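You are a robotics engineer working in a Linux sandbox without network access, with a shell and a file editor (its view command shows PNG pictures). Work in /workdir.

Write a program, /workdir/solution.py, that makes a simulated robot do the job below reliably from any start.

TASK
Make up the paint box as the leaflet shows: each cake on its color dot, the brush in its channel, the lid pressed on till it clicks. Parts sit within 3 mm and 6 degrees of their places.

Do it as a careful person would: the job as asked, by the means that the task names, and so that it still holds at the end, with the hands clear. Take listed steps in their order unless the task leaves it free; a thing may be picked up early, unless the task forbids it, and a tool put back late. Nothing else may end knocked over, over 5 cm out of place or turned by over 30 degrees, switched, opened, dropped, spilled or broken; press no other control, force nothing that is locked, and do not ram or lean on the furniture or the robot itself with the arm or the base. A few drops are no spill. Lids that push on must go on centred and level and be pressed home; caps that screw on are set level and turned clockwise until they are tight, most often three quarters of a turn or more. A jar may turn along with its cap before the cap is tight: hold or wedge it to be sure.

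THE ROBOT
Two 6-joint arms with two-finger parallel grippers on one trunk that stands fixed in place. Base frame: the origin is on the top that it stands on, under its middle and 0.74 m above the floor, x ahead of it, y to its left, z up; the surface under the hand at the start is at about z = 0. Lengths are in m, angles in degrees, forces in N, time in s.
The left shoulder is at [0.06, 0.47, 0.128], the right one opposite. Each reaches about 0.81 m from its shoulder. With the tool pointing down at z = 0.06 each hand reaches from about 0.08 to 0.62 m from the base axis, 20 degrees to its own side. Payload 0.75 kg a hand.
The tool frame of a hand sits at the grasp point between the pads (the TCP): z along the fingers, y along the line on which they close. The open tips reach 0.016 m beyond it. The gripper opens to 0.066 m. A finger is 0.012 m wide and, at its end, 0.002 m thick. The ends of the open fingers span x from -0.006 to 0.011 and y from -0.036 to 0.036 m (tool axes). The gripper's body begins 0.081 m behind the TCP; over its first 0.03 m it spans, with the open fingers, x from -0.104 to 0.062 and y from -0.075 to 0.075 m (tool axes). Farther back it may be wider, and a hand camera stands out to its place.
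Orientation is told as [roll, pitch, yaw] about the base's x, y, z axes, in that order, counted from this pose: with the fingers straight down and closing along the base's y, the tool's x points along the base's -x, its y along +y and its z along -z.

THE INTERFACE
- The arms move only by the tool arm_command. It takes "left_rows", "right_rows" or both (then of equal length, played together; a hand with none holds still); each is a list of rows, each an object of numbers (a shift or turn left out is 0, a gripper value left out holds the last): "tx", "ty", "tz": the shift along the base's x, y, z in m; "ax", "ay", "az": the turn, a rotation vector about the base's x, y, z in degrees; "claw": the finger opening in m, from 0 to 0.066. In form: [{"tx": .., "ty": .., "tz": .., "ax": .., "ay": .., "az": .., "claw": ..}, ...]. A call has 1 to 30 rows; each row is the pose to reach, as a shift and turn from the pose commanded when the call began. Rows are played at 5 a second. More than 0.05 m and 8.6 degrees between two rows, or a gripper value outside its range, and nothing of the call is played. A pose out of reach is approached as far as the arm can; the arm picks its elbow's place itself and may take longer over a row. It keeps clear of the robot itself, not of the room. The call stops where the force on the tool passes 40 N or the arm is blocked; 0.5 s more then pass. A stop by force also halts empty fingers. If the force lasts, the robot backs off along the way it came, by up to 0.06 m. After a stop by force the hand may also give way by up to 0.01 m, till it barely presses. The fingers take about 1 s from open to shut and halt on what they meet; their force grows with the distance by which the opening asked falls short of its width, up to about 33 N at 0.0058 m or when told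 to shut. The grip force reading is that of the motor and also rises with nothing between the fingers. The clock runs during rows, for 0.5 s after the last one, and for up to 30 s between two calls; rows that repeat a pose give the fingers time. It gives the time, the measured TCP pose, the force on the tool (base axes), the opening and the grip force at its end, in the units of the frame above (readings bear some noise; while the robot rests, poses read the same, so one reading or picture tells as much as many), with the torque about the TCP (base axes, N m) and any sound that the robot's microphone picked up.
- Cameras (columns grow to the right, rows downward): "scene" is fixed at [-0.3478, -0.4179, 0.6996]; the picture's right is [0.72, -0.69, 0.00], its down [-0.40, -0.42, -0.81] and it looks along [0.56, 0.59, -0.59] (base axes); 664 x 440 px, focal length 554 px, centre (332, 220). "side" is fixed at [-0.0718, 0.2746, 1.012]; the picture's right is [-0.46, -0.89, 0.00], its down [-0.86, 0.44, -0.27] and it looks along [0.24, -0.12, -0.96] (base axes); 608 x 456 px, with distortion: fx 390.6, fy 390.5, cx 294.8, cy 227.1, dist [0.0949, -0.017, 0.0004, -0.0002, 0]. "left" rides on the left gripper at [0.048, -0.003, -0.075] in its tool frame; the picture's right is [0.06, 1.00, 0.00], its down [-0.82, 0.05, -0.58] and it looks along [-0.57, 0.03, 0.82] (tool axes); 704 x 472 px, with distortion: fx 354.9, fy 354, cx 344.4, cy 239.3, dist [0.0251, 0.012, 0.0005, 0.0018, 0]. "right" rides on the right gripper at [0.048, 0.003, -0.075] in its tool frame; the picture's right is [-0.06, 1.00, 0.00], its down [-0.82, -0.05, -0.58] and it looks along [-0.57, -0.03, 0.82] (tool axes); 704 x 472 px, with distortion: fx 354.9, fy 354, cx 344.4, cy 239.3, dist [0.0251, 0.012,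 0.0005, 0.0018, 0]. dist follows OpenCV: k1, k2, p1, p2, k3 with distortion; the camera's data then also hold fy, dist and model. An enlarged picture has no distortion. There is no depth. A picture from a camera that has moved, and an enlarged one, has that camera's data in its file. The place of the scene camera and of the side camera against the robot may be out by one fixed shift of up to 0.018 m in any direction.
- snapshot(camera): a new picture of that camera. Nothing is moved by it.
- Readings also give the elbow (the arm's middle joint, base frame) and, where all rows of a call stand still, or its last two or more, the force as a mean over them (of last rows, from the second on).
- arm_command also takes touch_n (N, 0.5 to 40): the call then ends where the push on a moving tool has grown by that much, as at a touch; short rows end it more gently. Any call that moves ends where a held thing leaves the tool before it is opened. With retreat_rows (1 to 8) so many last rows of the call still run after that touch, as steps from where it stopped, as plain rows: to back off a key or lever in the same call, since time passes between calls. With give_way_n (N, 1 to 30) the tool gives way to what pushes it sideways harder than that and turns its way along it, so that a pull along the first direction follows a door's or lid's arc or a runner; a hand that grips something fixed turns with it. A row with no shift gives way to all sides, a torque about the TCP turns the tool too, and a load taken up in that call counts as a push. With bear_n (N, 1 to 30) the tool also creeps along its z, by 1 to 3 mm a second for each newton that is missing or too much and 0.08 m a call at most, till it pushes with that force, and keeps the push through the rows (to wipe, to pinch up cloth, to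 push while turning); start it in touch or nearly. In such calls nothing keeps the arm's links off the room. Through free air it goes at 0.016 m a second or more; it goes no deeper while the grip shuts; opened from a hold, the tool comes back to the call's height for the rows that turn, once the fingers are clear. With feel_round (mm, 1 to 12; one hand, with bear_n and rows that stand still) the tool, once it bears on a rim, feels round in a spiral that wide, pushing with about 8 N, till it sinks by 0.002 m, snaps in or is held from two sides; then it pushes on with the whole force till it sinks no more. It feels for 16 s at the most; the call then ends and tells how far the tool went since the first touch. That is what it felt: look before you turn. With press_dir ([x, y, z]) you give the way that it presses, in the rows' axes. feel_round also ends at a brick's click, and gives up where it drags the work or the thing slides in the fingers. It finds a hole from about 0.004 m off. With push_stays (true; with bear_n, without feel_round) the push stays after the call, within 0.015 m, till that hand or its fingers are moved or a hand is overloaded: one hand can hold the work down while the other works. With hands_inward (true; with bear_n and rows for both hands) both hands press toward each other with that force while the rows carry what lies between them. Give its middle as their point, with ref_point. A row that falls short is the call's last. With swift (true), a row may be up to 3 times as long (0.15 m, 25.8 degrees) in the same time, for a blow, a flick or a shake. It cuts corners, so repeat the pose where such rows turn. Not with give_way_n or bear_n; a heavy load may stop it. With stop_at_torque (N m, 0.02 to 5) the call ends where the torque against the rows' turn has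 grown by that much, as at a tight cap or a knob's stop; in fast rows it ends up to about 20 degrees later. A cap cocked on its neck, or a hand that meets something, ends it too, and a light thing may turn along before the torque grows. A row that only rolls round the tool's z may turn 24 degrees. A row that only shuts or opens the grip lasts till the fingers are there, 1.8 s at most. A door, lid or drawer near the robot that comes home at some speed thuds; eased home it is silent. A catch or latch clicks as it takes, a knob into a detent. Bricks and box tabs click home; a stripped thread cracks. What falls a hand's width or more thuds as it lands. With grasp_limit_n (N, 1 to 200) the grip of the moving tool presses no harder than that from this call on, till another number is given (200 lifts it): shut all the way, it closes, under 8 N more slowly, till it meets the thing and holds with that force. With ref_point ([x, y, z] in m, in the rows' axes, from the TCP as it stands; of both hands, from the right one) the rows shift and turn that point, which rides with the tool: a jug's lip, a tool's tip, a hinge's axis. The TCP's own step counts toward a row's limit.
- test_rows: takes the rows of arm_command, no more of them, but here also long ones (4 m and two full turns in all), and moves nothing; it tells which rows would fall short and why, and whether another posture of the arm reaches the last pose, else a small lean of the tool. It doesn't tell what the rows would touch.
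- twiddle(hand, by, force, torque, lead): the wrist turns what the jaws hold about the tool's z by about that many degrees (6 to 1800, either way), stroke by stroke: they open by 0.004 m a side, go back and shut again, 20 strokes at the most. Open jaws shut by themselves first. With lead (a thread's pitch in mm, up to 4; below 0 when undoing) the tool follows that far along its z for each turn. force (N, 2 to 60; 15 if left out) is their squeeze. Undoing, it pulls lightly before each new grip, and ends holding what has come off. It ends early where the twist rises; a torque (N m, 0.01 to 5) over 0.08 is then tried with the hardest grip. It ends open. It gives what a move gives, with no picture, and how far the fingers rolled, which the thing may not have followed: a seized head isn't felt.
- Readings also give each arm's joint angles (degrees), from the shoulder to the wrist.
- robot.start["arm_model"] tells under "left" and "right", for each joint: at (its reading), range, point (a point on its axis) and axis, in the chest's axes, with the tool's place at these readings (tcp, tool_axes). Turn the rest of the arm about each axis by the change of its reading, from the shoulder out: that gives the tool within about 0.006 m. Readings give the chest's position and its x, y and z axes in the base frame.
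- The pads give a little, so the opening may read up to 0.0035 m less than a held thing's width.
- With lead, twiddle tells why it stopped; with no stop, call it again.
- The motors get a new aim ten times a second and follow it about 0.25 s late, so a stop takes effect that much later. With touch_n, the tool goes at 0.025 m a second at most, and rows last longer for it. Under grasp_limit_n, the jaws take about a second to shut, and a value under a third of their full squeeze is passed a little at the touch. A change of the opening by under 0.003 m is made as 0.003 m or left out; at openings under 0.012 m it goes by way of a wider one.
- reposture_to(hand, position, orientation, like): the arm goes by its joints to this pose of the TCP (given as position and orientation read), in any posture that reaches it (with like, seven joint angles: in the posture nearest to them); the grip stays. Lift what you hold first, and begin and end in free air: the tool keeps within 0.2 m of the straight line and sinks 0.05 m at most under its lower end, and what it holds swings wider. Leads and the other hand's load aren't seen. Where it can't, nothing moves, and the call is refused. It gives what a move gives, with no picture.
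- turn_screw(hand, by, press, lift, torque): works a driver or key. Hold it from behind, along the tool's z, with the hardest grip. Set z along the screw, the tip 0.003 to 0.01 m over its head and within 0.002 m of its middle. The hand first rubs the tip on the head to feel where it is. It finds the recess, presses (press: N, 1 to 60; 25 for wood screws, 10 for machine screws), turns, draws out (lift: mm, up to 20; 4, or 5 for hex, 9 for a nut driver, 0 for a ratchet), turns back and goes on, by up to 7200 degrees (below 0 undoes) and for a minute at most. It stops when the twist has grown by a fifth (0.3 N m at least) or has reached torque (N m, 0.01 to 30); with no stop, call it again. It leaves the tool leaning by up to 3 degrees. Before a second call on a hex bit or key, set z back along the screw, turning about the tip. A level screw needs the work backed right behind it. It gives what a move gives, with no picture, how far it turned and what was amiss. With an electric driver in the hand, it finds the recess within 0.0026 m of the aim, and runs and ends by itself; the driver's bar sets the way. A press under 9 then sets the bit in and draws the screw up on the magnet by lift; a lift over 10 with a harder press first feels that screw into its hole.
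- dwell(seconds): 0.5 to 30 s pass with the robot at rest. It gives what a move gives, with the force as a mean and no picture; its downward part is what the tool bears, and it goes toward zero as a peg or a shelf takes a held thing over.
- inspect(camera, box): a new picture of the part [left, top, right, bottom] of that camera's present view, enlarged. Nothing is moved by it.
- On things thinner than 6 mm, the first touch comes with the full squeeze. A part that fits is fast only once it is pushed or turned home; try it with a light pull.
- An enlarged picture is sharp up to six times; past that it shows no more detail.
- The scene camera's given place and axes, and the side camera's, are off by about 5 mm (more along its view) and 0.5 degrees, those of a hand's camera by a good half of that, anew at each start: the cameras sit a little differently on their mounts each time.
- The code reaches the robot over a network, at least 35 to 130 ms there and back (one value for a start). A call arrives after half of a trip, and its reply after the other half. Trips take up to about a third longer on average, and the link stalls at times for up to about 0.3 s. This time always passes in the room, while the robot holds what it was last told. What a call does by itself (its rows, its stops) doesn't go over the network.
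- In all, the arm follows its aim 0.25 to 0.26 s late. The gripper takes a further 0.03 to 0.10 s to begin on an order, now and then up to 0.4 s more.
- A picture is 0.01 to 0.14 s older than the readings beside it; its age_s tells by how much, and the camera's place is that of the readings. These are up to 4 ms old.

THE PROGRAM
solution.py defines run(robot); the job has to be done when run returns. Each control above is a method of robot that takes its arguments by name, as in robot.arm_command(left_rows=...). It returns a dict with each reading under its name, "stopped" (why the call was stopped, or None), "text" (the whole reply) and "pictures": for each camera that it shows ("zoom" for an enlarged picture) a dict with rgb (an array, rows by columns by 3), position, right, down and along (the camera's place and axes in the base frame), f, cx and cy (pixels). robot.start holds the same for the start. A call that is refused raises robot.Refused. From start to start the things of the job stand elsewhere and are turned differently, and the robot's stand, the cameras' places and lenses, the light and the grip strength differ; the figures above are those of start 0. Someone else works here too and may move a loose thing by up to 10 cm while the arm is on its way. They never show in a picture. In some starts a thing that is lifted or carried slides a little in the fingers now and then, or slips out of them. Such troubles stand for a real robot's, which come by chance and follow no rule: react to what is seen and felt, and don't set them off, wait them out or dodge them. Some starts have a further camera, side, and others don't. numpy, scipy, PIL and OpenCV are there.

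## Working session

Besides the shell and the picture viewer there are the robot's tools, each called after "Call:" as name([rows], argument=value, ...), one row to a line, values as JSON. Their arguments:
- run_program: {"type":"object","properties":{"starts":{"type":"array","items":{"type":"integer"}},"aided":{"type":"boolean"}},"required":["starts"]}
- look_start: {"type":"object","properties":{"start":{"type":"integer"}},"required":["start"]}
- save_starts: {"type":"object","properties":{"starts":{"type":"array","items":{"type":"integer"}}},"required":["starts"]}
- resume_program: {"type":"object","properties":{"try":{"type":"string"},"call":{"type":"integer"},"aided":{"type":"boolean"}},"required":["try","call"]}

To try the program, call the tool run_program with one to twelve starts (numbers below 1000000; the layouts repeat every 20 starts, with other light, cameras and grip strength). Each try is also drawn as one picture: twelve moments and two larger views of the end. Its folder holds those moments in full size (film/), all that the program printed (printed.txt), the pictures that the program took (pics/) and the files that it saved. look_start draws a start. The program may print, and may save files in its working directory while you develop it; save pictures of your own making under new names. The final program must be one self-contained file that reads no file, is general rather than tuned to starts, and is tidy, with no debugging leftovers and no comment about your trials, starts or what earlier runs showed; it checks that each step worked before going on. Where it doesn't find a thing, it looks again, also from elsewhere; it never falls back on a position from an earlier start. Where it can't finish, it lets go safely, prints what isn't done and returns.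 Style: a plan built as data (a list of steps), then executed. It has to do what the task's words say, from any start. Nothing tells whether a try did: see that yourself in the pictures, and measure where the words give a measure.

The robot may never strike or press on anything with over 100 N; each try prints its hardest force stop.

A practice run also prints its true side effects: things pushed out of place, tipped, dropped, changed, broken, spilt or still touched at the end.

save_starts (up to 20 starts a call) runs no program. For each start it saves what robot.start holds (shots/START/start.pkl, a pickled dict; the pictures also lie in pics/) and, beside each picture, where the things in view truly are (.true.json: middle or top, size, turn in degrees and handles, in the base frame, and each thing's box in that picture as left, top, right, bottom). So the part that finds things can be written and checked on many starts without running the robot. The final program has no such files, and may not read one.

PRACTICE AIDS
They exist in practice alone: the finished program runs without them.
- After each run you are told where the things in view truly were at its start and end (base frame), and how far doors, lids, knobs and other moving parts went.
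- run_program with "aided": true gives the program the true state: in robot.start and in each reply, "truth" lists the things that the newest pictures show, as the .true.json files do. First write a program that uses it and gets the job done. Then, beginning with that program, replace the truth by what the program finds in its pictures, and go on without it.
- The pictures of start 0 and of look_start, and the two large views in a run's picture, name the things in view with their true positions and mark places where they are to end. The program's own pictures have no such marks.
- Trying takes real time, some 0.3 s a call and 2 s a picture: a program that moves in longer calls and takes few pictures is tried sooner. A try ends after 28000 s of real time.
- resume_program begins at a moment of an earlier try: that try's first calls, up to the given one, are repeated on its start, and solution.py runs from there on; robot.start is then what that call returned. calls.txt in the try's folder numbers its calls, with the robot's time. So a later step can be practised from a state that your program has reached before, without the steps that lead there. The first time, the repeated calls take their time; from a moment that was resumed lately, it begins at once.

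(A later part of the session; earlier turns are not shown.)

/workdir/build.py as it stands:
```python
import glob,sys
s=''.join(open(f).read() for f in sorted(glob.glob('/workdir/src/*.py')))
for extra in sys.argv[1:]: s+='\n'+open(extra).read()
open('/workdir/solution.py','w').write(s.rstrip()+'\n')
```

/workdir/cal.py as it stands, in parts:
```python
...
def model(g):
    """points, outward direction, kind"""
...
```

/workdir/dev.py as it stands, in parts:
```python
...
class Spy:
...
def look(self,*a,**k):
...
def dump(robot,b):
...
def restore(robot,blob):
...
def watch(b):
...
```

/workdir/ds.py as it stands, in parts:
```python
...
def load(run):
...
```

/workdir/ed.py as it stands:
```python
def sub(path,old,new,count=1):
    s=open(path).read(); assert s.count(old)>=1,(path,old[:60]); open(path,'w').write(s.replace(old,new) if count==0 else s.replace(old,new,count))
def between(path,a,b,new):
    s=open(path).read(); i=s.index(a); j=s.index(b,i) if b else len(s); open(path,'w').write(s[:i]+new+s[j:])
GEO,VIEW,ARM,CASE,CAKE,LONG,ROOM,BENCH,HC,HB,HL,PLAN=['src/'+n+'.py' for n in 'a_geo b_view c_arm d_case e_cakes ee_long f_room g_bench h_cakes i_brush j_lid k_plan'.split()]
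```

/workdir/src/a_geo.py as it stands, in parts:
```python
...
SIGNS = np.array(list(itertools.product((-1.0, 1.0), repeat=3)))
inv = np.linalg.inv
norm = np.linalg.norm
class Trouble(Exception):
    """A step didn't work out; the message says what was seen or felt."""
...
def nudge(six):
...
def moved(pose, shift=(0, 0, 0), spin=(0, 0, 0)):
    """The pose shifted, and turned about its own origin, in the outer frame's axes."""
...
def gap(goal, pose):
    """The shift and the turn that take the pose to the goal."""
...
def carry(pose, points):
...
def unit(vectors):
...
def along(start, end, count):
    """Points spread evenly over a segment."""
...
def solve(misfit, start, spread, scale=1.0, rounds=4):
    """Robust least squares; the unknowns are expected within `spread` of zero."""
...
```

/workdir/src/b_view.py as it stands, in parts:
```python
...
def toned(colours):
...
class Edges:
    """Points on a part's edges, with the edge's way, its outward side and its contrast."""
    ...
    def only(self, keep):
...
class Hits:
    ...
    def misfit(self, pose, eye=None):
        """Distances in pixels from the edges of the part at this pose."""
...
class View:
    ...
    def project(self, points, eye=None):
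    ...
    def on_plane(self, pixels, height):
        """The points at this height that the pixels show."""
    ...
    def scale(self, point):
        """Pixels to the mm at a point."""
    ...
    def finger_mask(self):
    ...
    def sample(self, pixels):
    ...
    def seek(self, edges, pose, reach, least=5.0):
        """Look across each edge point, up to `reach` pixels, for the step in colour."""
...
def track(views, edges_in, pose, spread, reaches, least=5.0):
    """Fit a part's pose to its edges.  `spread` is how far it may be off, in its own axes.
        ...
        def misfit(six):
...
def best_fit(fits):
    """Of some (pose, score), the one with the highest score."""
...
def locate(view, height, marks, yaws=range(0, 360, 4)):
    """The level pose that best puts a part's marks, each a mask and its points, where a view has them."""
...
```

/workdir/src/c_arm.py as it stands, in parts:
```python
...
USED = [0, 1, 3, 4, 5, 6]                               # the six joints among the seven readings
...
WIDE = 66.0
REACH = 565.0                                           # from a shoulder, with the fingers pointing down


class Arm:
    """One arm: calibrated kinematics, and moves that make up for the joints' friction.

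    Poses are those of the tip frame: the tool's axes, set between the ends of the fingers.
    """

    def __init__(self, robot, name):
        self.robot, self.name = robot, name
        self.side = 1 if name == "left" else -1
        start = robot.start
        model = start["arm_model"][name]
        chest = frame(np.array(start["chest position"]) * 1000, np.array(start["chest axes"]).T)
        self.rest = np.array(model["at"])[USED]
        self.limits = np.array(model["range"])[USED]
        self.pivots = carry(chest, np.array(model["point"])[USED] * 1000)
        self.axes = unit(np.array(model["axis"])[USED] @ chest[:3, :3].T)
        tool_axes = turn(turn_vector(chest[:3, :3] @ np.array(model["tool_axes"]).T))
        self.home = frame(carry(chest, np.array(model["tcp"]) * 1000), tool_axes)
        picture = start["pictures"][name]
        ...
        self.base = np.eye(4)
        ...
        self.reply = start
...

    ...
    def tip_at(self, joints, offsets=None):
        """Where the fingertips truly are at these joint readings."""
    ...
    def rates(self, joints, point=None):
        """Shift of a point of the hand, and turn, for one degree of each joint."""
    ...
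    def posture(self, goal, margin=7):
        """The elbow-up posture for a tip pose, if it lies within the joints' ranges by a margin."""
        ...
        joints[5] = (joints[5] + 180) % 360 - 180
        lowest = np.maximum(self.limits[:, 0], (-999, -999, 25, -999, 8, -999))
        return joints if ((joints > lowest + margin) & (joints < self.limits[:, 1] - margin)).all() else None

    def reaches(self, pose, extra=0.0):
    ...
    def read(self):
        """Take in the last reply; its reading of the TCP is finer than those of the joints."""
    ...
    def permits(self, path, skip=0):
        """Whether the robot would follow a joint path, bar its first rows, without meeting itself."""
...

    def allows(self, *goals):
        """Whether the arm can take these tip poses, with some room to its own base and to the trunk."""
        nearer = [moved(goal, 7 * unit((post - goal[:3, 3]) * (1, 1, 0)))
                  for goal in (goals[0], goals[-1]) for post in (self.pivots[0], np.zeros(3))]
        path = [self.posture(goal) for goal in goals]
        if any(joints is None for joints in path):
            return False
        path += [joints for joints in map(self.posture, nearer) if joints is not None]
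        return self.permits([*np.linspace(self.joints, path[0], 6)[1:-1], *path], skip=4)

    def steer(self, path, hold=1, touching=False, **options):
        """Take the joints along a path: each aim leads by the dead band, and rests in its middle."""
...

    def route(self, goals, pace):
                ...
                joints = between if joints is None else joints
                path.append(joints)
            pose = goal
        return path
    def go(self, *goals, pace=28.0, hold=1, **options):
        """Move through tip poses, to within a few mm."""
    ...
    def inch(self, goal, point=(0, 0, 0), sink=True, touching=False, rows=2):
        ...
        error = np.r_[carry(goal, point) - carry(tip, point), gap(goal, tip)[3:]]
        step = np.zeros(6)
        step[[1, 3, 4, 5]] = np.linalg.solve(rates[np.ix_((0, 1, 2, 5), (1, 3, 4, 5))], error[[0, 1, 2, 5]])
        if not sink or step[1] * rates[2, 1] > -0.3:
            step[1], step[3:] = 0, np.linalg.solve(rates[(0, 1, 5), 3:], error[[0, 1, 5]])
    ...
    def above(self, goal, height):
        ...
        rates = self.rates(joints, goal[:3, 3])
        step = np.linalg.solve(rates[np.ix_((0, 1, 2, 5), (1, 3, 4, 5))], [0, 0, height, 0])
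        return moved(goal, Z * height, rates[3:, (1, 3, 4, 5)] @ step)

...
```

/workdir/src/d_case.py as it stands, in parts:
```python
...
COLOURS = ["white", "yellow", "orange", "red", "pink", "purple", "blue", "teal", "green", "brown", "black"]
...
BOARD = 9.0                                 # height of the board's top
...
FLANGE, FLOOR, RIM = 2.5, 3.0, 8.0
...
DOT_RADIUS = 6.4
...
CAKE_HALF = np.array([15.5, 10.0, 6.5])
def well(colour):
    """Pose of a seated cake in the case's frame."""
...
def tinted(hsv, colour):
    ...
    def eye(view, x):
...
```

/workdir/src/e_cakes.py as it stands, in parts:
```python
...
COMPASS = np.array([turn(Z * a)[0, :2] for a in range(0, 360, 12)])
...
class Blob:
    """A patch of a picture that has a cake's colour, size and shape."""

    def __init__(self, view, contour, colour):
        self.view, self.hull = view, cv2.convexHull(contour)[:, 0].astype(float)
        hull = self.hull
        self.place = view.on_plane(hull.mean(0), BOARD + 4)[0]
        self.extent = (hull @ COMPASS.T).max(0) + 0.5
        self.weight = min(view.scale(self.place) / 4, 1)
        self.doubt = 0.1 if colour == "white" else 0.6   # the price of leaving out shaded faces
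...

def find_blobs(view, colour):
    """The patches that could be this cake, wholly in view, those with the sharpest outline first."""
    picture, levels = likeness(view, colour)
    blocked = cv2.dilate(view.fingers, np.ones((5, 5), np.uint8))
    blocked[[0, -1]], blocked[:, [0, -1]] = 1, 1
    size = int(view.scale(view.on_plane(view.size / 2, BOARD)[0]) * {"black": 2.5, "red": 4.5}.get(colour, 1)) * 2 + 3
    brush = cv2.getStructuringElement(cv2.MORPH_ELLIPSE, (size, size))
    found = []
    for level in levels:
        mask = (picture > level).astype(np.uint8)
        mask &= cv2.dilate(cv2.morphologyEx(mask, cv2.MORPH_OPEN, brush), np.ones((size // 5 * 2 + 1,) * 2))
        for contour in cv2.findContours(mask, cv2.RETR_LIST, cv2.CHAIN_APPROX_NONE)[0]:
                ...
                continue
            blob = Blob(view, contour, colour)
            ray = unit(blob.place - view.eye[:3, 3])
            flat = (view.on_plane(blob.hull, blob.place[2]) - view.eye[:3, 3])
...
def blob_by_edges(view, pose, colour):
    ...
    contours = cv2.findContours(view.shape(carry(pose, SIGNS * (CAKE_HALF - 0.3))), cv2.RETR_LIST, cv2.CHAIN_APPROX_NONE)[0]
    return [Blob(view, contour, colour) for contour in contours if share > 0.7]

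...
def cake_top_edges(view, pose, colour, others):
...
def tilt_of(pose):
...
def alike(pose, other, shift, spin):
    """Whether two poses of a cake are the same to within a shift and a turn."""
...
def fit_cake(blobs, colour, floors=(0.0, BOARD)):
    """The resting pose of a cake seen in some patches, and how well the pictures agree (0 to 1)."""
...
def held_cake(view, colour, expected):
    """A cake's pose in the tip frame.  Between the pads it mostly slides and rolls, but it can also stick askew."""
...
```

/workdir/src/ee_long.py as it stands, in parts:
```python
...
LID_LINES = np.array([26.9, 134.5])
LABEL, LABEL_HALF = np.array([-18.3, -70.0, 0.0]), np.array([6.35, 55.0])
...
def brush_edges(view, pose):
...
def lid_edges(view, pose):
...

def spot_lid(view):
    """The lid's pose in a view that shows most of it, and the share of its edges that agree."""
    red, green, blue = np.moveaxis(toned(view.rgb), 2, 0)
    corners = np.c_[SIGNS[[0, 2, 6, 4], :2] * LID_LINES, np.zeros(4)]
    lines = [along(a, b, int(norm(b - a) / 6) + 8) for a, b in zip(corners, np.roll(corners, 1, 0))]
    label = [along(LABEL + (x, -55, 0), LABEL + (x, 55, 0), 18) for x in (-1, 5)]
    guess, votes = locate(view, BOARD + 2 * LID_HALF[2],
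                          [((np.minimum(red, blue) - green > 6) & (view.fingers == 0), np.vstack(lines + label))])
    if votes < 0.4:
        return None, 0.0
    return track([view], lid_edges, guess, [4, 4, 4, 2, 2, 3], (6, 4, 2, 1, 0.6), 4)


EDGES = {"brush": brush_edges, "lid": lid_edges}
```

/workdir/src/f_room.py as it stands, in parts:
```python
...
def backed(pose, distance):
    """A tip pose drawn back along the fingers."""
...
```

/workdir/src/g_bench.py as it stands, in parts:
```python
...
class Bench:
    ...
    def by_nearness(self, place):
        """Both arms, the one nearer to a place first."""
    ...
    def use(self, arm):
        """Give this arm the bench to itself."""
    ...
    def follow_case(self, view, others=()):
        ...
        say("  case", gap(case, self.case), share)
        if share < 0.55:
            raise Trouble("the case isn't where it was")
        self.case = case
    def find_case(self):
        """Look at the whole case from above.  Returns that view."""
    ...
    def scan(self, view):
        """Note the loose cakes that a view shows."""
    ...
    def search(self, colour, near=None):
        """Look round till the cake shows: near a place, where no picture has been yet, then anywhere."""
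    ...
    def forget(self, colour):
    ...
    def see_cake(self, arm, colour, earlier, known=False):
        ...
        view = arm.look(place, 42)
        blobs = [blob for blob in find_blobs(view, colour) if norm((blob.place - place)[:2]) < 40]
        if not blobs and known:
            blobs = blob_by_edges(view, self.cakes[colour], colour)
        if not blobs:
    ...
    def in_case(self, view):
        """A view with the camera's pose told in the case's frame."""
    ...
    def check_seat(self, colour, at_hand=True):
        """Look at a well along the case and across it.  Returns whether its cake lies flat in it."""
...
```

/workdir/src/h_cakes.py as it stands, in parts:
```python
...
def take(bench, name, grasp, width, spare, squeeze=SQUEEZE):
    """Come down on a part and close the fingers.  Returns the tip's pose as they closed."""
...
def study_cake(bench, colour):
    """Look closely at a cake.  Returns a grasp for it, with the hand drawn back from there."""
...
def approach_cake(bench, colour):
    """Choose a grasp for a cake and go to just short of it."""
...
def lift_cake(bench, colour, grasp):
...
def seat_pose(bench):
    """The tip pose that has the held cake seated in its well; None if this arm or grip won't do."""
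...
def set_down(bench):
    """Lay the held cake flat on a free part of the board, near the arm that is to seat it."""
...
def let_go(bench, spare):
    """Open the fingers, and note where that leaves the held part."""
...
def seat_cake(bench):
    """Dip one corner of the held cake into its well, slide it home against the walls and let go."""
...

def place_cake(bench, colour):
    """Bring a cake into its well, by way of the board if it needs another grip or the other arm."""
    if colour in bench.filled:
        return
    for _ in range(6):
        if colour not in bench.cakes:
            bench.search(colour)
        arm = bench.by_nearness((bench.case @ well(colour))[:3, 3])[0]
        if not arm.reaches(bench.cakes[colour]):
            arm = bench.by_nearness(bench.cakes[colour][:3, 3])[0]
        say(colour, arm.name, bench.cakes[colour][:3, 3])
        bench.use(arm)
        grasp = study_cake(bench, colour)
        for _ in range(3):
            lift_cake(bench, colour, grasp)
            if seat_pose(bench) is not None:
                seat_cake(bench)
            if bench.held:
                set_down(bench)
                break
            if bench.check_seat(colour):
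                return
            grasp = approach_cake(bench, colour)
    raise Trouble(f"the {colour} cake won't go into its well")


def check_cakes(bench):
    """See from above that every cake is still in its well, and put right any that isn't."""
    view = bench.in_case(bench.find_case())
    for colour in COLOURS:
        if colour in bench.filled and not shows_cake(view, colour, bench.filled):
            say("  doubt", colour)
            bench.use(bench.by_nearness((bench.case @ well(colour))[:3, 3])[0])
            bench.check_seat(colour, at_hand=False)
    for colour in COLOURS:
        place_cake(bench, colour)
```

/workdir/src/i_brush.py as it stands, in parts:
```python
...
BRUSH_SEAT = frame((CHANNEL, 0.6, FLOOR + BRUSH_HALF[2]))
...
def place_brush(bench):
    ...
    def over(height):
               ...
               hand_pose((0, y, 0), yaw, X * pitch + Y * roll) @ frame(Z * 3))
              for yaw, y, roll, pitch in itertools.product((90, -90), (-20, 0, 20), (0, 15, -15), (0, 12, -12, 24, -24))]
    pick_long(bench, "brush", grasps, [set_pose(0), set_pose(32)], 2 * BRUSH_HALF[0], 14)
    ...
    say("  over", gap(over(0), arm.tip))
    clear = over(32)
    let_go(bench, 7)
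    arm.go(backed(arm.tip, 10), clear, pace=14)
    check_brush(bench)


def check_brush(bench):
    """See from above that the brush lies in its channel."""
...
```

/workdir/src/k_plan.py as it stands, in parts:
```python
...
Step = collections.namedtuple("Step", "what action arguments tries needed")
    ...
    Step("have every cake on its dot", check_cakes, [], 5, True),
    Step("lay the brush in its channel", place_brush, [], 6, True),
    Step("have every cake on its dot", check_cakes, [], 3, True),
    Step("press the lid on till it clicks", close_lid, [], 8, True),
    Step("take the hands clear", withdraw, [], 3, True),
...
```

View /workdir/v/m.png

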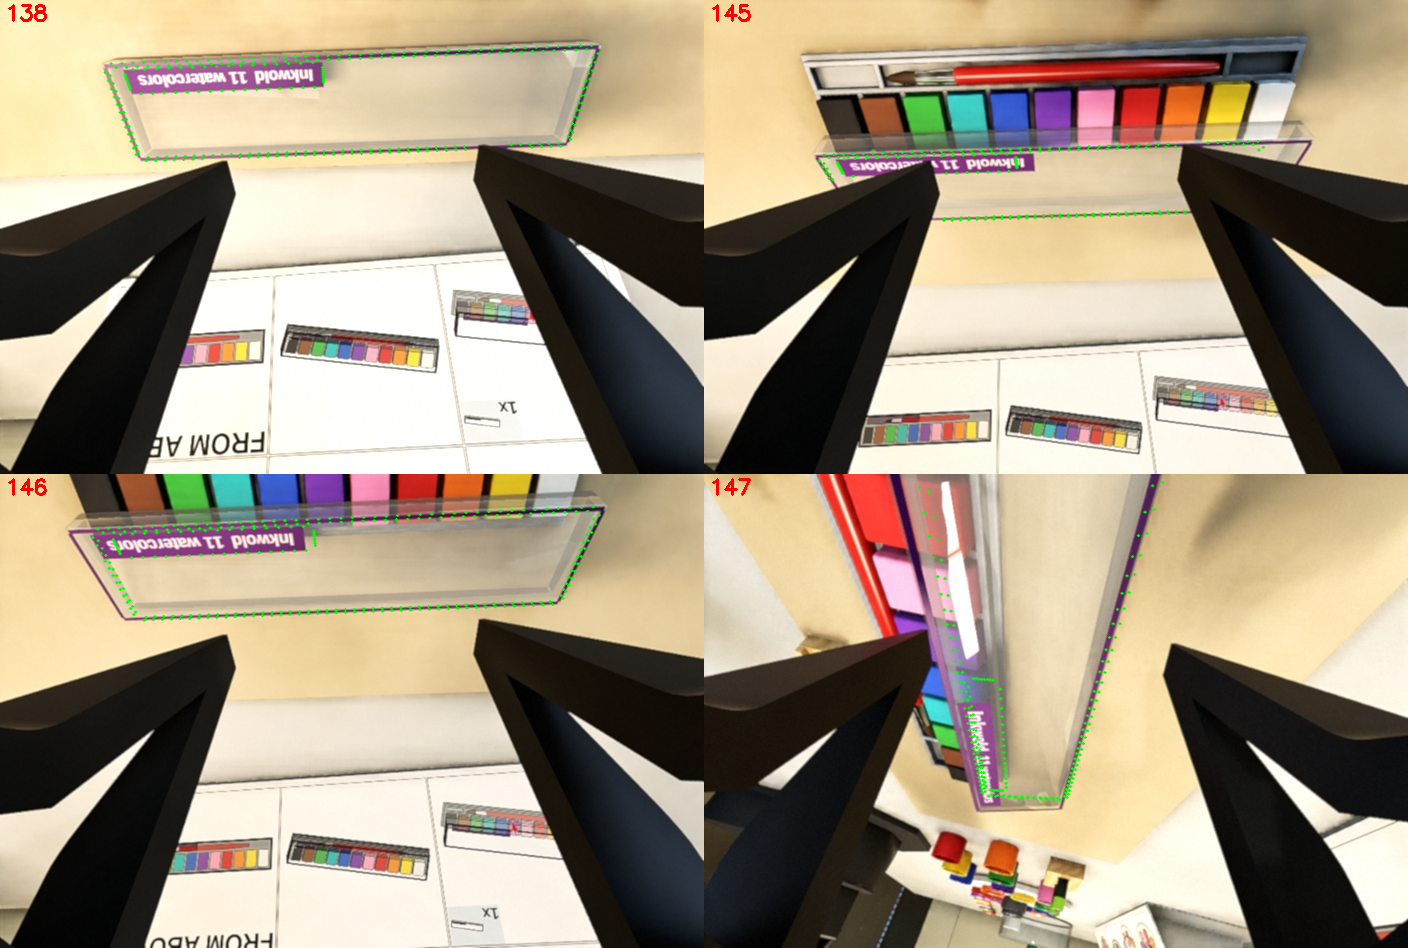

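```bash
cd /workdir && rm -rf old/src_022 && cp -r src old/src_022 && python3 - <<'E'
exec(open('ed.py').read())
sub(ARM,"REACH = 565.0 ","SWING = 75.6                                            # how far the first joint may turn toward the trunk\nREACH = 565.0 ")
sub(ARM,"""        lowest = np.maximum(self.limits[:, 0], (-999, -999, 25, -999, 8, -999))
        return joints if ((joints > lowest + margin) & (joints < self.limits[:, 1] - margin)).all() else None
""","""        return joints if ((joints > self.lowest + margin) & (joints < self.highest - margin)).all() else None

    def within_swing(self, joints):
        \"\"\"The same place of the tip with the first joint kept to its swing; the hand leans instead.\"\"\"
        if joints[0] <= SWING:
            return joints
        goal, joints = self.tip_at(joints), np.r_[SWING, joints[1:]]
        for _ in range(3):
            joints += fine_step(self.rates(joints, goal[:3, 3]), gap(goal, self.tip_at(joints)))
        return joints
""")
sub(ARM,"""        self.limits = np.array(model["range"])[USED]
""","""        lowest, highest = np.array(model["range"])[USED].T
        self.lowest = np.maximum(lowest, (-180, -180, 25, -180, 8, -180))
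        self.highest = np.r_[SWING + 6, highest[1:]]    # poses are planned with a margin to these
""")
sub(ARM,"""class Arm:
""","""def fine_step(rates, error):
    \"\"\"The step of the shoulder's lift and of the wrist that makes good an error in place and in yaw.\"\"\"
    step = np.zeros(6)
    step[[1, 3, 4, 5]] = np.linalg.solve(rates[np.ix_((0, 1, 2, 5), (1, 3, 4, 5))], np.take(error, (0, 1, 2, 5)))
    return step


class Arm:
""")
sub(ARM,"""        step = np.zeros(6)
        step[[1, 3, 4, 5]] = np.linalg.solve(rates[np.ix_((0, 1, 2, 5), (1, 3, 4, 5))], error[[0, 1, 2, 5]])
        if not sink""","""        step = fine_step(rates, error)
        if not sink""")
sub(ARM,"""        step = np.linalg.solve(rates[np.ix_((0, 1, 2, 5), (1, 3, 4, 5))], [0, 0, height, 0])
        return moved(goal, Z * height, rates[3:, (1, 3, 4, 5)] @ step)""","""        return moved(goal, Z * height, rates[3:] @ fine_step(rates, np.r_[Z * height, 0, 0, 0]))""")
sub(ARM,"""                path.append(joints)
            pose = goal""","""                path.append(self.within_swing(joints))
            pose = goal""")
between(ARM,"    def allows(self, *goals):","    def steer(",'''    def allows(self, *goals):
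        """Whether the arm can take these tip poses, with some room to its own base."""
        nearer = [moved(goal, 8 * unit((self.pivots[0] - goal[:3, 3]) * (1, 1, 0))) for goal in goals]
        path = [self.posture(goal) for goal in goals]
        if any(joints is None for joints in path):
            return False
        path += [joints for joints in map(self.posture, nearer) if joints is not None]
        return self.permits([*np.linspace(self.joints, path[0], 6)[1:-1], *path], skip=4)

''')
# brush release
sub(HB,"""    clear = over(32)
    let_go(bench, 7)
    arm.go(backed(arm.tip, 10), clear, pace=14)
    check_brush(bench)
""","""    let_go(bench, 4.5)
    arm.go(backed(arm.tip, 14), pace=14)
    arm.go(moved(arm.tip, Z * 22))
    if not brush_is_in(bench):
        raise Trouble("the brush doesn't lie in its channel")
""")
sub(HB,"""    bench.find_case()
    grasps = [(0.5""","""    if brush_is_in(bench):
        return
    grasps = [(0.5""")
sub(HB,"(0, 15, -15), (0, 12,","(0, 8, 15, -15), (0, 12,")
between(HB,"def check_brush(bench):",None,'''def brush_is_in(bench):
    """Whether the brush is seen from above to lie in its channel."""
    def plain_edges(view, pose):
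        return Edges([brush_edges(view, pose).rows])

    view = bench.in_case(bench.find_case())
    pose, share = track([view], plain_edges, BRUSH_SEAT, [2, 3, 0.01, 0.01, 0.01, 1], (4, 2, 1), 5)
    off = gap(pose, BRUSH_SEAT)
    say("BRUSH", off, share)
    if share > 0.6:
        bench.parts["brush"] = bench.case @ pose
    return share > 0.6 and norm(off[:2]) < 3 and abs(off[5]) < 1.5


''')
E
grep -n "limits" src/*.py; python3 - <<'E'
exec(open('/workdir/ds.py').read())
# brush_is_in on views before the brush is placed (must be false) and after (true)
import glob
for run in sorted(glob.glob('/workdir/runs/02[12]_start*')):
    d,arms=load(run); lines=open(run+'/log.txt').read().split('\n')
    i0=int([l for l in lines if 'STEP lay the brush' in l][0].split('|')[1].split()[0])+1
    i1=[int(l.split('|')[1].split()[0]) for l in lines if ' BRUSH ' in l]
    out=[]
    for i in [i0]+i1[-1:]:
        v=view(d['log'][i]); case=d['log'][i+1]['state']['case']; v.eye=inv(case)@v.eye
        pose,share=track([v],lambda v,p:Edges([brush_edges(v,p).rows]),BRUSH_SEAT,[2,3,.01,.01,.01,1],(4,2,1),5)
        out.append('%.2f %s'%(share,np.round(gap(pose,BRUSH_SEAT)[[0,1,5]],1)))
    print(run[-2:],out)
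E
```

```text
40 ['0.00 [0. 0. 0.]', '1.00 [-0.8 -0.3  0.1]']
41 ['0.00 [0. 0. 0.]', '1.00 [1.  0.5 0. ]']
42 ['0.14 [-0. -0.  0.]', '1.00 [ 1.1 -0.9  0. ]']
43 ['0.18 [-0.1 -0.   0. ]', '0.96 [-0.2 -1.1  0. ]']
44 ['0.02 [0.1 0.  0. ]', '1.00 [-0.  -1.2  0.5]']
45 ['0.06 [-0.1 -0.   0. ]', '0.94 [-0.2 -1.7  0.4]']
46 ['0.00 [0. 0. 0.]', '1.00 [-0.6 -1.4  0.2]']
47 ['0.18 [-0.  -0.   0.1]', '1.00 [ 0.9 -1.2  0.1]']
48 ['0.00 [0. 0. 0.]', '0.94 [-0.4 -1.7  0.3]']
49 ['0.03 [0.1 0.  0. ]', '0.99 [-0.  -1.2  0.3]']
50 ['0.08 [-0.  -0.   0.1]', '1.00 [ 0.9 -0.7  0. ]']
51 ['0.18 [-0.3  1.6  0.4]', '1.00 [ 0.9 -1.9 -0. ]']
52 ['0.13 [-0.  -0.  -0.1]', '0.93 [-0.7 -1.3 -0. ]']
53 ['0.07 [ 0. -0. -0.]', '1.00 [ 1.  -0.7  0. ]']
54 ['0.17 [-0. -0. -0.]', '1.00 [ 1.1 -0.8  0.1]']
55 ['0.01 [-1.6  0.2  0.6]', '1.00 [ 1.  -0.8  0. ]']
56 ['0.19 [ 0.2  1.8 -0. ]', '0.98 [ 1.1 -0.9  0.1]']
57 ['0.08 [ 0. -0. -0.]', '0.90 [ 0.6 -0.1  0. ]']
58 ['0.10 [-0.  -0.   0.1]', '1.00 [1.1 0.9 0.1]']
59 ['0.01 [-0.1  0.  -0. ]', '1.00 [ 0.9  0.2 -0. ]']
```

```bash
cd /workdir && python3 - <<'E'
exec(open('ed.py').read())
sub(CAKE,"""    def __init__(self, view, contour, colour):
        self.view, self.hull = view, cv2.convexHull(contour)[:, 0].astype(float)
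        hull = self.hull
        self.place = view.on_plane(hull.mean(0), BOARD + 4)[0]
        self.extent = (hull @ COMPASS.T).max(0) + 0.5
""","""    def __init__(self, view, contour, colour, height):
        self.view, self.hull = view, cv2.convexHull(contour)[:, 0].astype(float)
        self.place = view.on_plane(self.hull.mean(0), height)[0]
        self.extent = (self.hull @ COMPASS.T).max(0) + 0.5
""")
sub(CAKE,'''def find_blobs(view, colour):
    """The patches that could be this cake, wholly in view, those with the sharpest outline first."""
''','''def find_blobs(view, colour, height=BOARD + 4, trim=1.0):
    """The patches that could be this cake, wholly in view, those with the sharpest outline first.

    What is narrower than twice `trim` is cut off them: wires, the brush, or the cake's own dot.
    """
''')
sub(CAKE,"""    size = int(view.scale(view.on_plane(view.size / 2, BOARD)[0]) * {"black": 2.5, "red": 4.5}.get(colour, 1)) * 2 + 3
    brush = cv2.getStructuringElement(cv2.MORPH_ELLIPSE, (size, size))
""","""    trim = max(trim, {"black": 2.5, "red": 4.5}.get(colour, 0))
    size = int(view.scale(view.on_plane(view.size / 2, BOARD)[0]) * trim) * 2 + 3
    disc = cv2.getStructuringElement(cv2.MORPH_ELLIPSE, (size, size))
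""")
sub(CAKE,"cv2.MORPH_OPEN, brush)","cv2.MORPH_OPEN, disc)")
sub(CAKE,"blob = Blob(view, contour, colour)\n","blob = Blob(view, contour, colour, height)\n")
sub(CAKE,"return [Blob(view, contour, colour) for","return [Blob(view, contour, colour, pose[2, 3]) for")
sub(BENCH,"""        blobs = [blob for blob in find_blobs(view, colour) if norm((blob.place - place)[:2]) < 40]
        if not blobs and known:
""","""        for height, trim in ((BOARD + 4, 1), (place[2], DOT_RADIUS + 0.5), (BOARD + 22, DOT_RADIUS + 0.5)):
            blobs = [blob for blob in find_blobs(view, colour, height, trim) if norm((blob.place - place)[:2]) < 40]
            if blobs:
                break
        if not blobs and known:
""")
E
python3 - <<'E'
exec(open('/workdir/ds.py').read())
d,arms=load('/workdir/runs/022_start57')
L=d['log']
import time
for i in (129,130,131,132,133,137,142):
    e=L[i]; v=view(e)
    for h,t in ((13,1),(13,6.9),(24,6.9),(31,1),(31,6.9)):
        t0=time.time(); bl=find_blobs(v,'blue',h,t); s='%.1fs'%(time.time()-t0)
        for b in bl:
            pose,score=fit_cake([b],'blue',np.array([0,FLOOR,RIM,16])+BOARD)
            s+=' | %s -> %s tilt %.0f sc %.2f'%(np.round(b.place),np.round(pose[:3,3],1),tilt_of(pose),score)
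        print(i,h,t,s)
E
```

```text
129 13 1 0.0s
129 13 6.9 0.4s
129 24 6.9 0.4s | [264. -77.  24.] -> [263.8 -78.9  31.1] tilt 0 sc 0.92
129 31 1 0.0s | [268. -76.  31.] -> [263.9 -78.9  31.4] tilt 0 sc 0.91
129 31 6.9 0.4s | [265. -78.  31.] -> [263.8 -78.9  31.1] tilt 0 sc 0.92
130 13 1 0.0s
130 13 6.9 0.4s
130 24 6.9 0.3s | [263. -81.  24.] -> [263.9 -79.3  31.3] tilt 0 sc 0.95
130 31 1 0.0s
130 31 6.9 0.4s | [262. -80.  31.] -> [263.9 -79.3  31.4] tilt 0 sc 0.95
131 13 1 0.0s
131 13 6.9 0.3s
131 24 6.9 0.3s | [264. -73.  24.] -> [264.1 -78.7  31.3] tilt 0 sc 0.91
131 31 1 0.0s | [266. -76.  31.] -> [264.1 -78.7  31.3] tilt 0 sc 0.91
131 31 6.9 0.4s | [265. -76.  31.] -> [264.1 -78.7  31.3] tilt 0 sc 0.89
132 13 1 0.0s
132 13 6.9 0.3s
132 24 6.9 0.3s | [265. -77.  24.] -> [264.  -78.7  31.5] tilt 0 sc 0.92
132 31 1 0.0s | [265. -75.  31.] -> [264.  -78.7  31.5] tilt 0 sc 0.93
132 31 6.9 0.3s | [264. -77.  31.] -> [264.  -78.7  31.5] tilt 0 sc 0.93
133 13 1 0.0s
133 13 6.9 0.5s
133 24 6.9 0.5s | [264. -80.  24.] -> [264.  -79.1  31.4] tilt 0 sc 0.93
133 31 1 0.0s
133 31 6.9 0.5s | [262. -79.  31.] -> [264.1 -79.1  31.1] tilt 0 sc 0.93
137 13 1 0.0s
137 13 6.9 0.5s
137 24 6.9 0.5s | [266. -79.  24.] -> [263.8 -79.   31.5] tilt 0 sc 0.93
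137 31 1 0.0s
137 31 6.9 0.5s | [264. -79.  31.] -> [263.9 -79.   31.1] tilt 0 sc 0.93
142 13 1 0.0s
142 13 6.9 0.5s | [268. -79.  13.] -> [264.  -79.   31.1] tilt 0 sc 0.97
142 24 6.9 0.5s | [265. -78.  24.] -> [264.  -79.   31.1] tilt 0 sc 0.97
142 31 1 0.0s | [265. -74.  31.] -> [263.8 -78.9  31.6] tilt 0 sc 0.92
142 31 6.9 0.4s | [263. -78.  31.] -> [264.  -79.   31.1] tilt 0 sc 0.97
```

```bash
cd /workdir && python3 - <<'E'
exec(open('ed.py').read())
between(CAKE,"def shows_cake(","def held_cake(",'''def top_is_tinted(view, pose, colour):
    """Whether a cake so posed would show its colour, toward its corners as well as over its dot."""
    corners = view.sample(view.project(carry(pose, SIGNS[1::2] * (11, 6, CAKE_HALF[2]))))
    return tinted(cv2.cvtColor(corners[None] / 255, cv2.COLOR_RGB2HSV), colour).sum() >= 3


def shows_cake(view, colour, filled):
    """Whether a view, told in the case's frame, has a cake's colour and outline at its seat."""
    others = [(pose, CAKE_HALF) for name, pose in filled.items() if name != colour]
    pose, share = track([view], lambda v, p: cake_top_edges(v, p, colour, others), filled[colour],
                        [1, 1, 0.1, 0.1, 0.1, 1], (2, 1.2, 0.7), 4)
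    say("  shows", colour, gap(pose, well(colour)), share, top_is_tinted(view, pose, colour))
    return share > 0.5 and np.abs(gap(pose, well(colour))[:2]).max() < 3 and top_is_tinted(view, pose, colour)


''')
E
python3 - <<'E'
exec(open('/workdir/ds.py').read())
import glob,collections
say=lambda *a:None
print(SIGNS[1::2])
bad=collections.Counter(); tot=0
for run in sorted(glob.glob('/workdir/runs/02[12]_start*')):
    d,arms=load(run); L=d['log']
    for l in open(run+'/log.txt'):
        if 'SEATED?' in l or '  shows ' in l:
            i=int(l.split('|')[1].split()[0]); w=l.split('|')[1].split(); c=w[2]
            nums=[float(x) for x in re.findall(r'-?\d+\.\d+',l.split(c)[1])]
            off=np.array(nums[:6]); share=nums[6]
            if i+1>=len(L): continue
            case=L[i+1]['state']['case']
            pose=moved(well(c),off[:3],off[3:])
            res=[]
            for j in ((i-1,i) if 'SEATED' in l else (i,)):
                v=view(L[j]); v.eye=inv(case)@v.eye
                res.append(bool(top_is_tinted(v,pose,c)))
            tot+=1
            if not all(res):
                corners=v.sample(v.project(carry(pose,SIGNS[1::2]*(11,6,6.5))))
                print(run[-2:],i,w[1],c,res,share,np.round(off,1),np.round(cv2.cvtColor(corners[None]/255,cv2.COLOR_RGB2HSV)[0],2).tolist())
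print(tot)
E
```

```text
[[-1. -1.  1.]
 [-1.  1.  1.]
 [ 1. -1.  1.]
 [ 1.  1.  1.]]
40 134 shows pink [False] 1.0 [-0.   0.1  0.   0.  -0.   0. ] [[323.07000732421875, 0.3199999928474426, 1.0], [325.4200134277344, 0.33000001311302185, 1.0], [301.2900085449219, 0.14000000059604645, 1.0], [305.9599914550781, 0.15000000596046448, 1.0]]
40 136 shows green [False] 1.0 [-0.2 -0.5  0.  -0.  -0.   0.6] [[180.19000244140625, 0.6899999976158142, 0.9700000286102295], [180.27999877929688, 0.6899999976158142, 0.9700000286102295], [179.7899932861328, 0.699999988079071, 0.9399999976158142], [180.0, 0.699999988079071, 0.949999988079071]]
40 136 shows brown [False] 0.96 [-0.2 -0.7  0.  -0.  -0.   0. ] [[180.30999755859375, 0.75, 0.75], [179.94000244140625, 0.699999988079071, 0.9399999976158142], [179.25, 0.699999988079071, 0.9399999976158142], [179.60000610351562, 0.699999988079071, 0.9300000071525574]]
40 136 shows black [False] 0.96 [-0.4 -0.5 -0.   0.   0.   0.1] [[193.36000061035156, 0.28999999165534973, 0.23999999463558197], [188.6199951171875, 0.8700000047683716, 0.2800000011920929], [178.7100067138672, 0.699999988079071, 0.9300000071525574], [179.07000732421875, 0.6899999976158142, 0.9399999976158142]]
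55 130 SEATED? pink [False, True] 0.8 [ 0.2 -0.1 -0.2  1.3  0.3  0.3] [[331.5799865722656, 0.5099999904632568, 0.8100000023841858], [330.7799987792969, 0.6299999952316284, 0.14000000059604645], [332.67999267578125, 0.5099999904632568, 0.7699999809265137], [330.5899963378906, 0.6299999952316284, 0.20999999344348907]]
57 128 shows blue [False] 0.58 [-0.3  0.4 -0.  -0.  -0.  -0.2] [[244.82000732421875, 0.36000001430511475, 0.029999999329447746], [45.36000061035156, 0.09000000357627869, 0.5099999904632568], [74.54000091552734, 0.03999999910593033, 0.25], [38.400001525878906, 0.09000000357627869, 0.3100000023841858]]
57 130 SEATED? blue [False, False] 0.7 [ 0.1  1.3 -0.3 12.2  0.3 -0. ] [[217.3800048828125, 0.27000001072883606, 0.07000000029802322], [50.2599983215332, 0.07999999821186066, 0.3700000047683716], [213.6300048828125, 0.15000000596046448, 0.17000000178813934], [207.97000122070312, 0.38999998569488525, 0.03999999910593033]]
57 130 shows teal [False] 0.55 [-0.4 -0.4  0.  -0.   0.   0.7] [[226.58999633789062, 0.8199999928474426, 0.6600000262260437], [227.4199981689453, 0.8299999833106995, 0.6100000143051147], [176.50999450683594, 0.7900000214576721, 0.5600000023841858], [176.42999267578125, 0.8299999833106995, 0.46000000834465027]]
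650
```

```bash
cd /workdir && python3 - <<'E'
exec(open('ed.py').read())
sub(CAKE,"colour).sum() >= 3","colour).sum() >= 2")
sub(CAKE,'"""Whether a cake so posed would show its colour, toward its corners as well as over its dot."""','"""Whether a view has a cake\'s colour toward the corners of its top, where its dot can\'t give it."""')
sub(BENCH,"        if share < 0.55:\n            self.forget(colour)","        if share < (0.55 if any(top_is_tinted(view, pose, colour) for view in views) else 0.85):\n            self.forget(colour)")
between(HC,"def place_cake(","def check_cakes(",'''def place_cake(bench, colour):
    """Bring a cake into its well, by way of the board if it needs another grip or the other arm."""
    seat = bench.case @ well(colour)
    taker = bench.by_nearness(seat[:3, 3])[0]
    for _ in range(6):
        if colour not in bench.filled and colour not in bench.cakes:
            bench.search(colour)
        if colour in bench.cakes and alike(bench.cakes[colour], seat, 8, 25):
            bench.use(taker)
            bench.check_seat(colour, at_hand=False)
        if colour in bench.filled:
            return
        cake = bench.cakes[colour]
        bench.use(taker if taker.reaches(cake) else bench.by_nearness(cake[:3, 3])[0])
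        say(colour, bench.active.name, cake[:3, 3])
        grasp = study_cake(bench, colour)
        for _ in range(3):
            lift_cake(bench, colour, grasp)
            if seat_pose(bench) is not None:
                seat_cake(bench)
            if bench.held:
                set_down(bench)
                break
            if bench.check_seat(colour):
                return
            grasp = approach_cake(bench, colour)
    raise Trouble(f"the {colour} cake won't go into its well")


''')
between(HC,"def check_cakes(",None,'''def check_cakes(bench):
    """See from above that every cake is still in its well, and put right any that isn't."""
    view = bench.find_case()
    for colour in [colour for colour in bench.filled if not shows_cake(bench.in_case(view), colour, bench.filled)]:
        say("  doubt", colour)
        bench.cakes[colour] = bench.case @ bench.filled.pop(colour)
    bench.scan(view)
    heights = {colour: pose[2, 3] for colour, pose in bench.cakes.items()}
    for colour in sorted(COLOURS, key=lambda colour: -heights.get(colour, 0)):     # one may lie on another
        place_cake(bench, colour)


''')
between(PLAN,'''    Step("lay the brush in its channel"''','''    Step("press the lid on''','''    *[Step("lay the brush in its channel", place_brush, [], 6, True),
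      Step("have every cake on its dot", check_cakes, [], 5, True)] * 2,
''')
# lid spotting
between(LONG,"def spot_lid(view):","EDGES = ",'''def spot_lid(view):
    """The lid's pose in a view that shows the whole of it, and the share of its edges that agree."""
    def end_edges(view, pose):
        edges = lid_edges(view, pose)
        return edges.only(np.abs(edges.points[:, 1]) > LID_LINES[1] - 1.5)

    red, green, blue = np.moveaxis(toned(view.rgb), 2, 0)
    corners = np.c_[SIGNS[[0, 2, 6, 4], :2] * LID_LINES, np.zeros(4)]
    lines = [along(a, b, int(norm(b - a) / 6) + 8) for a, b in zip(corners, np.roll(corners, 1, 0))]
    label = [along(LABEL + (x, -55, 0), LABEL + (x, 55, 0), 18) for x in (-1, 5)]
    marks = [((np.minimum(red, blue) - green > 6) & (view.fingers == 0), np.vstack(lines + label))]
    best = (None, 0.0)
    for height in (26.0, 34.0, 42.0, 18.0):             # on the board, leaning on the cakes, on them, on the table
        level, votes = locate(view, height, marks)
        for roll, pitch in ((0, 0), (14, 0), (-14, 0), (0, 4), (0, -4)) if votes > 0.3 else ():
            pose, share = track([view], lid_edges, level @ nudge((0, 0, 0, pitch, roll, 0)), [4, 4, 4, 2, 3, 3],
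                                (8, 6, 4, 2, 1, 0.6), 4)
            hits = view.seek(end_edges(view, pose), pose, 3, 4)
            ends = (np.abs(hits.misfit(pose)) < 1.2).sum() / max(hits.sought, 32)
            best = best_fit([best, (pose, min(share, ends + 0.1))])
            if best[1] > 0.88:
                return best
    return best


''')
E
python3 - <<'E'
exec(open('/workdir/ds.py').read())
import glob,time
for run in sorted(glob.glob('/workdir/runs/02[12]_start*')):
    d,arms=load(run); L=d['log']; s=''
    for l in open(run+'/log.txt'):
        if 'find lid' in l:
            i=int(l.split('|')[1].split()[0]); t0=time.time()
            pose,share=spot_lid(view(L[i])); old=[float(x) for x in re.findall(r'-?\d+\.\d+',l.split('lid')[1])]
            s+=' | %d %.2f/%.2f %s %.1fs'%(i,share,old[-1],'' if pose is None or len(old)<7 else np.round(gap(pose,np.eye(4))-old[:6],1) if norm(gap(pose,np.eye(4))-old[:6])>1.5 else 'same',time.time()-t0)
    print(run[-2:],s)
E
```

```text
40  | 25 0.93/0.93 same 0.4s
41  | 25 0.95/0.95 same 0.4s | 131 0.95/0.95 same 0.4s
42  | 25 0.95/0.95 same 0.4s | 136 0.95/0.95 same 0.4s
43  | 25 0.95/0.95 same 0.4s | 132 0.96/0.96 same 0.4s
44  | 25 0.96/0.96 same 0.4s | 123 0.96/0.96 same 0.4s
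45  | 25 0.92/0.92 same 0.4s | 135 0.92/0.92 same 0.4s
46  | 25 0.97/0.97 same 0.4s
47  | 25 0.95/0.95 same 0.4s | 138 0.95/0.95 same 0.4s
48  | 25 0.94/0.94 same 0.4s | 172 0.95/0.95 same 0.4s
49  | 25 0.94/0.94 same 0.4s
50  | 25 0.95/0.95 same 0.4s | 152 0.95/0.95 same 0.4s
51  | 25 0.97/0.97 same 0.4s | 148 0.96/0.96 same 0.4s
52  | 25 0.95/0.95 same 0.4s | 135 0.95/0.96 same 0.4s
53  | 25 0.95/0.95 same 0.4s | 152 0.94/0.94 same 0.4s
54  | 25 0.96/0.96 same 0.4s | 143 0.95/0.95 same 0.4s
55  | 25 0.94/0.93 same 0.4s | 140 0.95/0.95 same 0.4s
56  | 25 0.95/0.95 same 0.4s | 138 0.95/0.95 same 0.4s | 143 0.66/0.89 [-5.1 -7.5 10.9 -0.4  3.8 -0.2] 1.8s | 146 1.00/0.85 [-1.9 -4.4  8.7 -0.1  4.6 -0.1] 0.4s | 150 1.00/0.84 [-2.2 -4.7  8.8 -0.1  4.4 -0.1] 0.4s | 154 1.00/0.84 [-2.1 -4.6  8.6 -0.1  4.4 -0.1] 0.4s | 158 1.00/0.84 [-2.2 -4.5  8.9 -0.1  4.4 -0.1] 0.4s | 162 1.00/0.84 [-2.2 -4.6  8.9 -0.1  4.5 -0.1] 0.4s | 165 1.00/0.84 [-2.1 -4.4  8.6 -0.1  4.4 -0.1] 0.4s
57  | 25 0.95/0.95 same 0.4s
58  | 25 0.94/0.94 same 0.4s | 136 0.95/0.95 same 0.4s
59  | 25 0.96/0.96 same 0.4s | 137 0.94/0.94 same 0.4s
```

```bash
cd /workdir && cat > mkresume.py <<'E'
import sys,pickle,base64,subprocess
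run,call,first=sys.argv[1],int(sys.argv[2]),int(sys.argv[3]); extra=sys.argv[4] if len(sys.argv)>4 else ''
d=pickle.load(open('runs/'+run+'/log.pkl','rb')); print(list(d['saved']))
blob=base64.b64encode(d['saved'][call]).decode()
open('x9.py','w').write(f'''
BLOB={blob!r}
_attempt=attempt
def attempt(bench,step,troubles):
    say('STEP',step.what)
    return _attempt(bench,step,troubles)
def run(robot):
    robot=Spy(robot); b=restore(robot,BLOB); watch(b)
    for n,a in b.arms.items():
        if not hasattr(a,'lowest'):
            a.lowest=np.maximum(a.limits[:,0],(-180,-180,25,-180,8,-180)); a.highest=np.r_[SWING+6,a.limits[1:,1]]
        old=a.joints.copy(); a.read()
        if np.abs(old-a.joints).max()>0.05: a.aim=a.joints.copy()
    b.open_views={{}}
    for n,a in b.arms.items():
        b.open_views[n]=a.look(); b.open_views[n].opening=WIDE; b.open_views[n].fingers=b.open_views[n].finger_mask()
    troubles=(Trouble,robot.Refused,np.linalg.LinAlgError,cv2.error)
    try:
{''.join('        '+l+chr(10) for l in extra.split(';;') if l)}
        for step in PLAN[{first}:]:
            if not attempt(b,step,troubles) and step.needed: print('NOT DONE',step.what); break
        else: print('DONE')
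    except Exception: say(traceback.format_exc()); print(traceback.format_exc()[-600:])
    finally: dump(robot,b)
''')
subprocess.run(['python3','build.py','dev.py','x9.py'])
E
python3 mkresume.py 022_start56 813 -2 "recover(b)"
```

```text
[772, 776, 809, 813]
```

Call:
resume_program(try="022_start56", call=834, aided=true)

```text
start 56: the program ran to its end; ended at 1065 s after 80 calls; force stops 0; side effects: none; picture: runs/024_start56/film.png
truly, at the start (base frame, m): paint cake middle [0.154, 0.323, 0.007], turned 52.0 degrees; paint cake middle [0.42, -0.266, 0.012], turned -57.0 degrees; paint cake middle [0.329, 0.274, 0.014], turned -30.0 degrees; paint cake middle [0.172, -0.246, 0.007], turned 3.0 degrees; paint cake middle [0.328, -0.206, 0.016], turned -56.0 degrees; paint cake middle [0.221, 0.206, 0.016], turned -143.0 degrees; paint cake middle [0.345, -0.336, 0.013], turned 47.0 degrees; paint cake middle [0.349, 0.213, 0.016], turned -158.0 degrees; paint cake middle [0.169, -0.332, 0.007], turned 42.0 degrees; paint cake middle [0.173, 0.151, 0.011], turned 127.0 degrees; paint cake middle [0.403, 0.256, 0.016], turned -118.0 degrees; paint brush middle [0.202, -0.03, 0.022], turned -90.0 degrees; paint case lid middle [0.363, -0.03, 0.018], turned -90.0 degrees; paint kit board middle [0.297, -0.03, 0.011], turned -90.0 degrees; paint case middle [0.272, -0.03, 0.013], turned -90.0 degrees; paint box leaflet middle [0.592, -0.026, 0.133], turned -87.0 degrees
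truly, at the end (base frame, m): paint cake middle [0.271, 0.083, 0.019], turned 90.0 degrees; paint cake middle [0.271, 0.059, 0.019], turned 90.0 degrees; paint cake middle [0.271, 0.035, 0.019], turned -90.0 degrees; paint cake middle [0.272, 0.011, 0.019], turned 90.0 degrees; paint cake middle [0.272, -0.013, 0.019], turned 90.0 degrees; paint cake middle [0.272, -0.037, 0.019], turned -90.0 degrees; paint cake middle [0.272, -0.061, 0.019], turned -90.0 degrees; paint cake middle [0.272, -0.085, 0.019], turned 90.0 degrees; paint cake middle [0.272, -0.109, 0.019], turned 90.0 degrees; paint cake middle [0.272, -0.133, 0.019], turned -90.0 degrees; paint cake middle [0.272, -0.157, 0.019], turned 90.0 degrees; paint brush middle [0.248, -0.037, 0.017], turned -90.0 degrees; paint case lid middle [0.265, -0.037, 0.021], turned -90.0 degrees; day cup middle [0.28, -0.403, 0.015], turned -90.0 degrees; day cup middle [0.21, -0.424, 0.015], turned -90.0 degrees; timer battery middle [0.36, -0.417, 0.029], turned -90.0 degrees
Trying to press the lid on till it clicks: neither hand can bring the lid to the case
DONE
```

```bash
cd /workdir && cut -c1-200 runs/024_start56/log.txt; python3 mkresume.py 022_start57 753 -5
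```

```text
   6|  2   find case [0.11 -0.13 -0.03 0.00 0.00 -0.06] 0.98
   6|  2 STEP press the lid on till it clicks
  10|  3   find case [0.07 0.01 0.01 0.00 0.00 0.02] 0.95
  14|  4   find lid None 0.00
  20|  5   find lid [293.71 -31.71 18.81 23.41 0.38 176.66] 0.63
  24|  5 TROUBLE press the lid on till it clicks neither hand can bring the lid to the case
  30|  6   find case [-0.48 -0.21 -0.00 0.00 0.00 0.02] 0.93
  34|  7   find case [0.24 0.22 -0.02 0.00 0.00 -0.05] 0.95
  38|  8   find lid [291.89 -38.82 33.74 0.22 16.32 -1.58] 1.00
  42|  9   refit lid [0.36 -0.29 0.36 0.40 0.03 -0.14] 0.94
  42|  9   refit lid [-0.27 0.12 -0.52 -0.29 -0.08 0.15] 0.97
  46|  9   grasp off [0.62 0.54 0.54 0.77 -0.70 -0.21] lean 16.27 reach 488.26
  47|  9   held 57.40
  49| 10   grip lid [-0.13 -0.05 -0.47 -0.08 0.28 0.09] 0.93 57.40
  53| 11   grip lid [-0.04 -0.03 -0.06 -0.08 0.02 0.01] 1.00 57.40
  53| 11   case [0.48 -0.32 -0.03 0.00 0.00 0.07] 0.76
  53| 11   hover [3.02 3.14 13.48] [2.27 -4.75 -0.06]
  56| 11   near [2.69 2.17 3.10] [1.79 -4.42 -0.09]
  57| 11   dipped [1.60 1.76 -4.49] [1.29 -4.49 0.05] [-0.30 -0.80 2.10]
  58| 11   slid [0.26 0.04] [-0.70 -2.60 3.60]
  59| 11   slid [0.07 -0.21] [-2.10 -3.60 1.20]
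  60| 11   slid [-0.17 -0.87] [-1.70 -1.90 1.50]
  66| 12   find case [0.27 1.25 0.14 0.00 0.00 0.07] 0.81
  66| 12 LID [0.48 0.12 2.55 0.00 -0.63 -0.04] 0.84
  71| 12   press 0 [0.20 0.88 -2.90 -0.07 0.37 0.22]
  72| 12   pressed 10 [-1.93 -3.98 -1.70 -1.34 0.92 0.01] [-1.50 -2.90 13.20]
  73| 12    [arm_command] heard: snap
  73| 12   pressed 18 [-2.38 -5.20 -0.48 -1.73 1.11 -0.30] [-1.20 -3.00 19.30]
  78| 13   find case [0.22 0.64 0.12 0.00 0.00 -0.09] 0.78
  78| 13 LID [0.14 0.33 1.46 -0.13 -0.71 -0.04] 0.86
  78| 13 STEP take the hands clear
  80| 13 END time 1065.40
[716, 720, 753]
```

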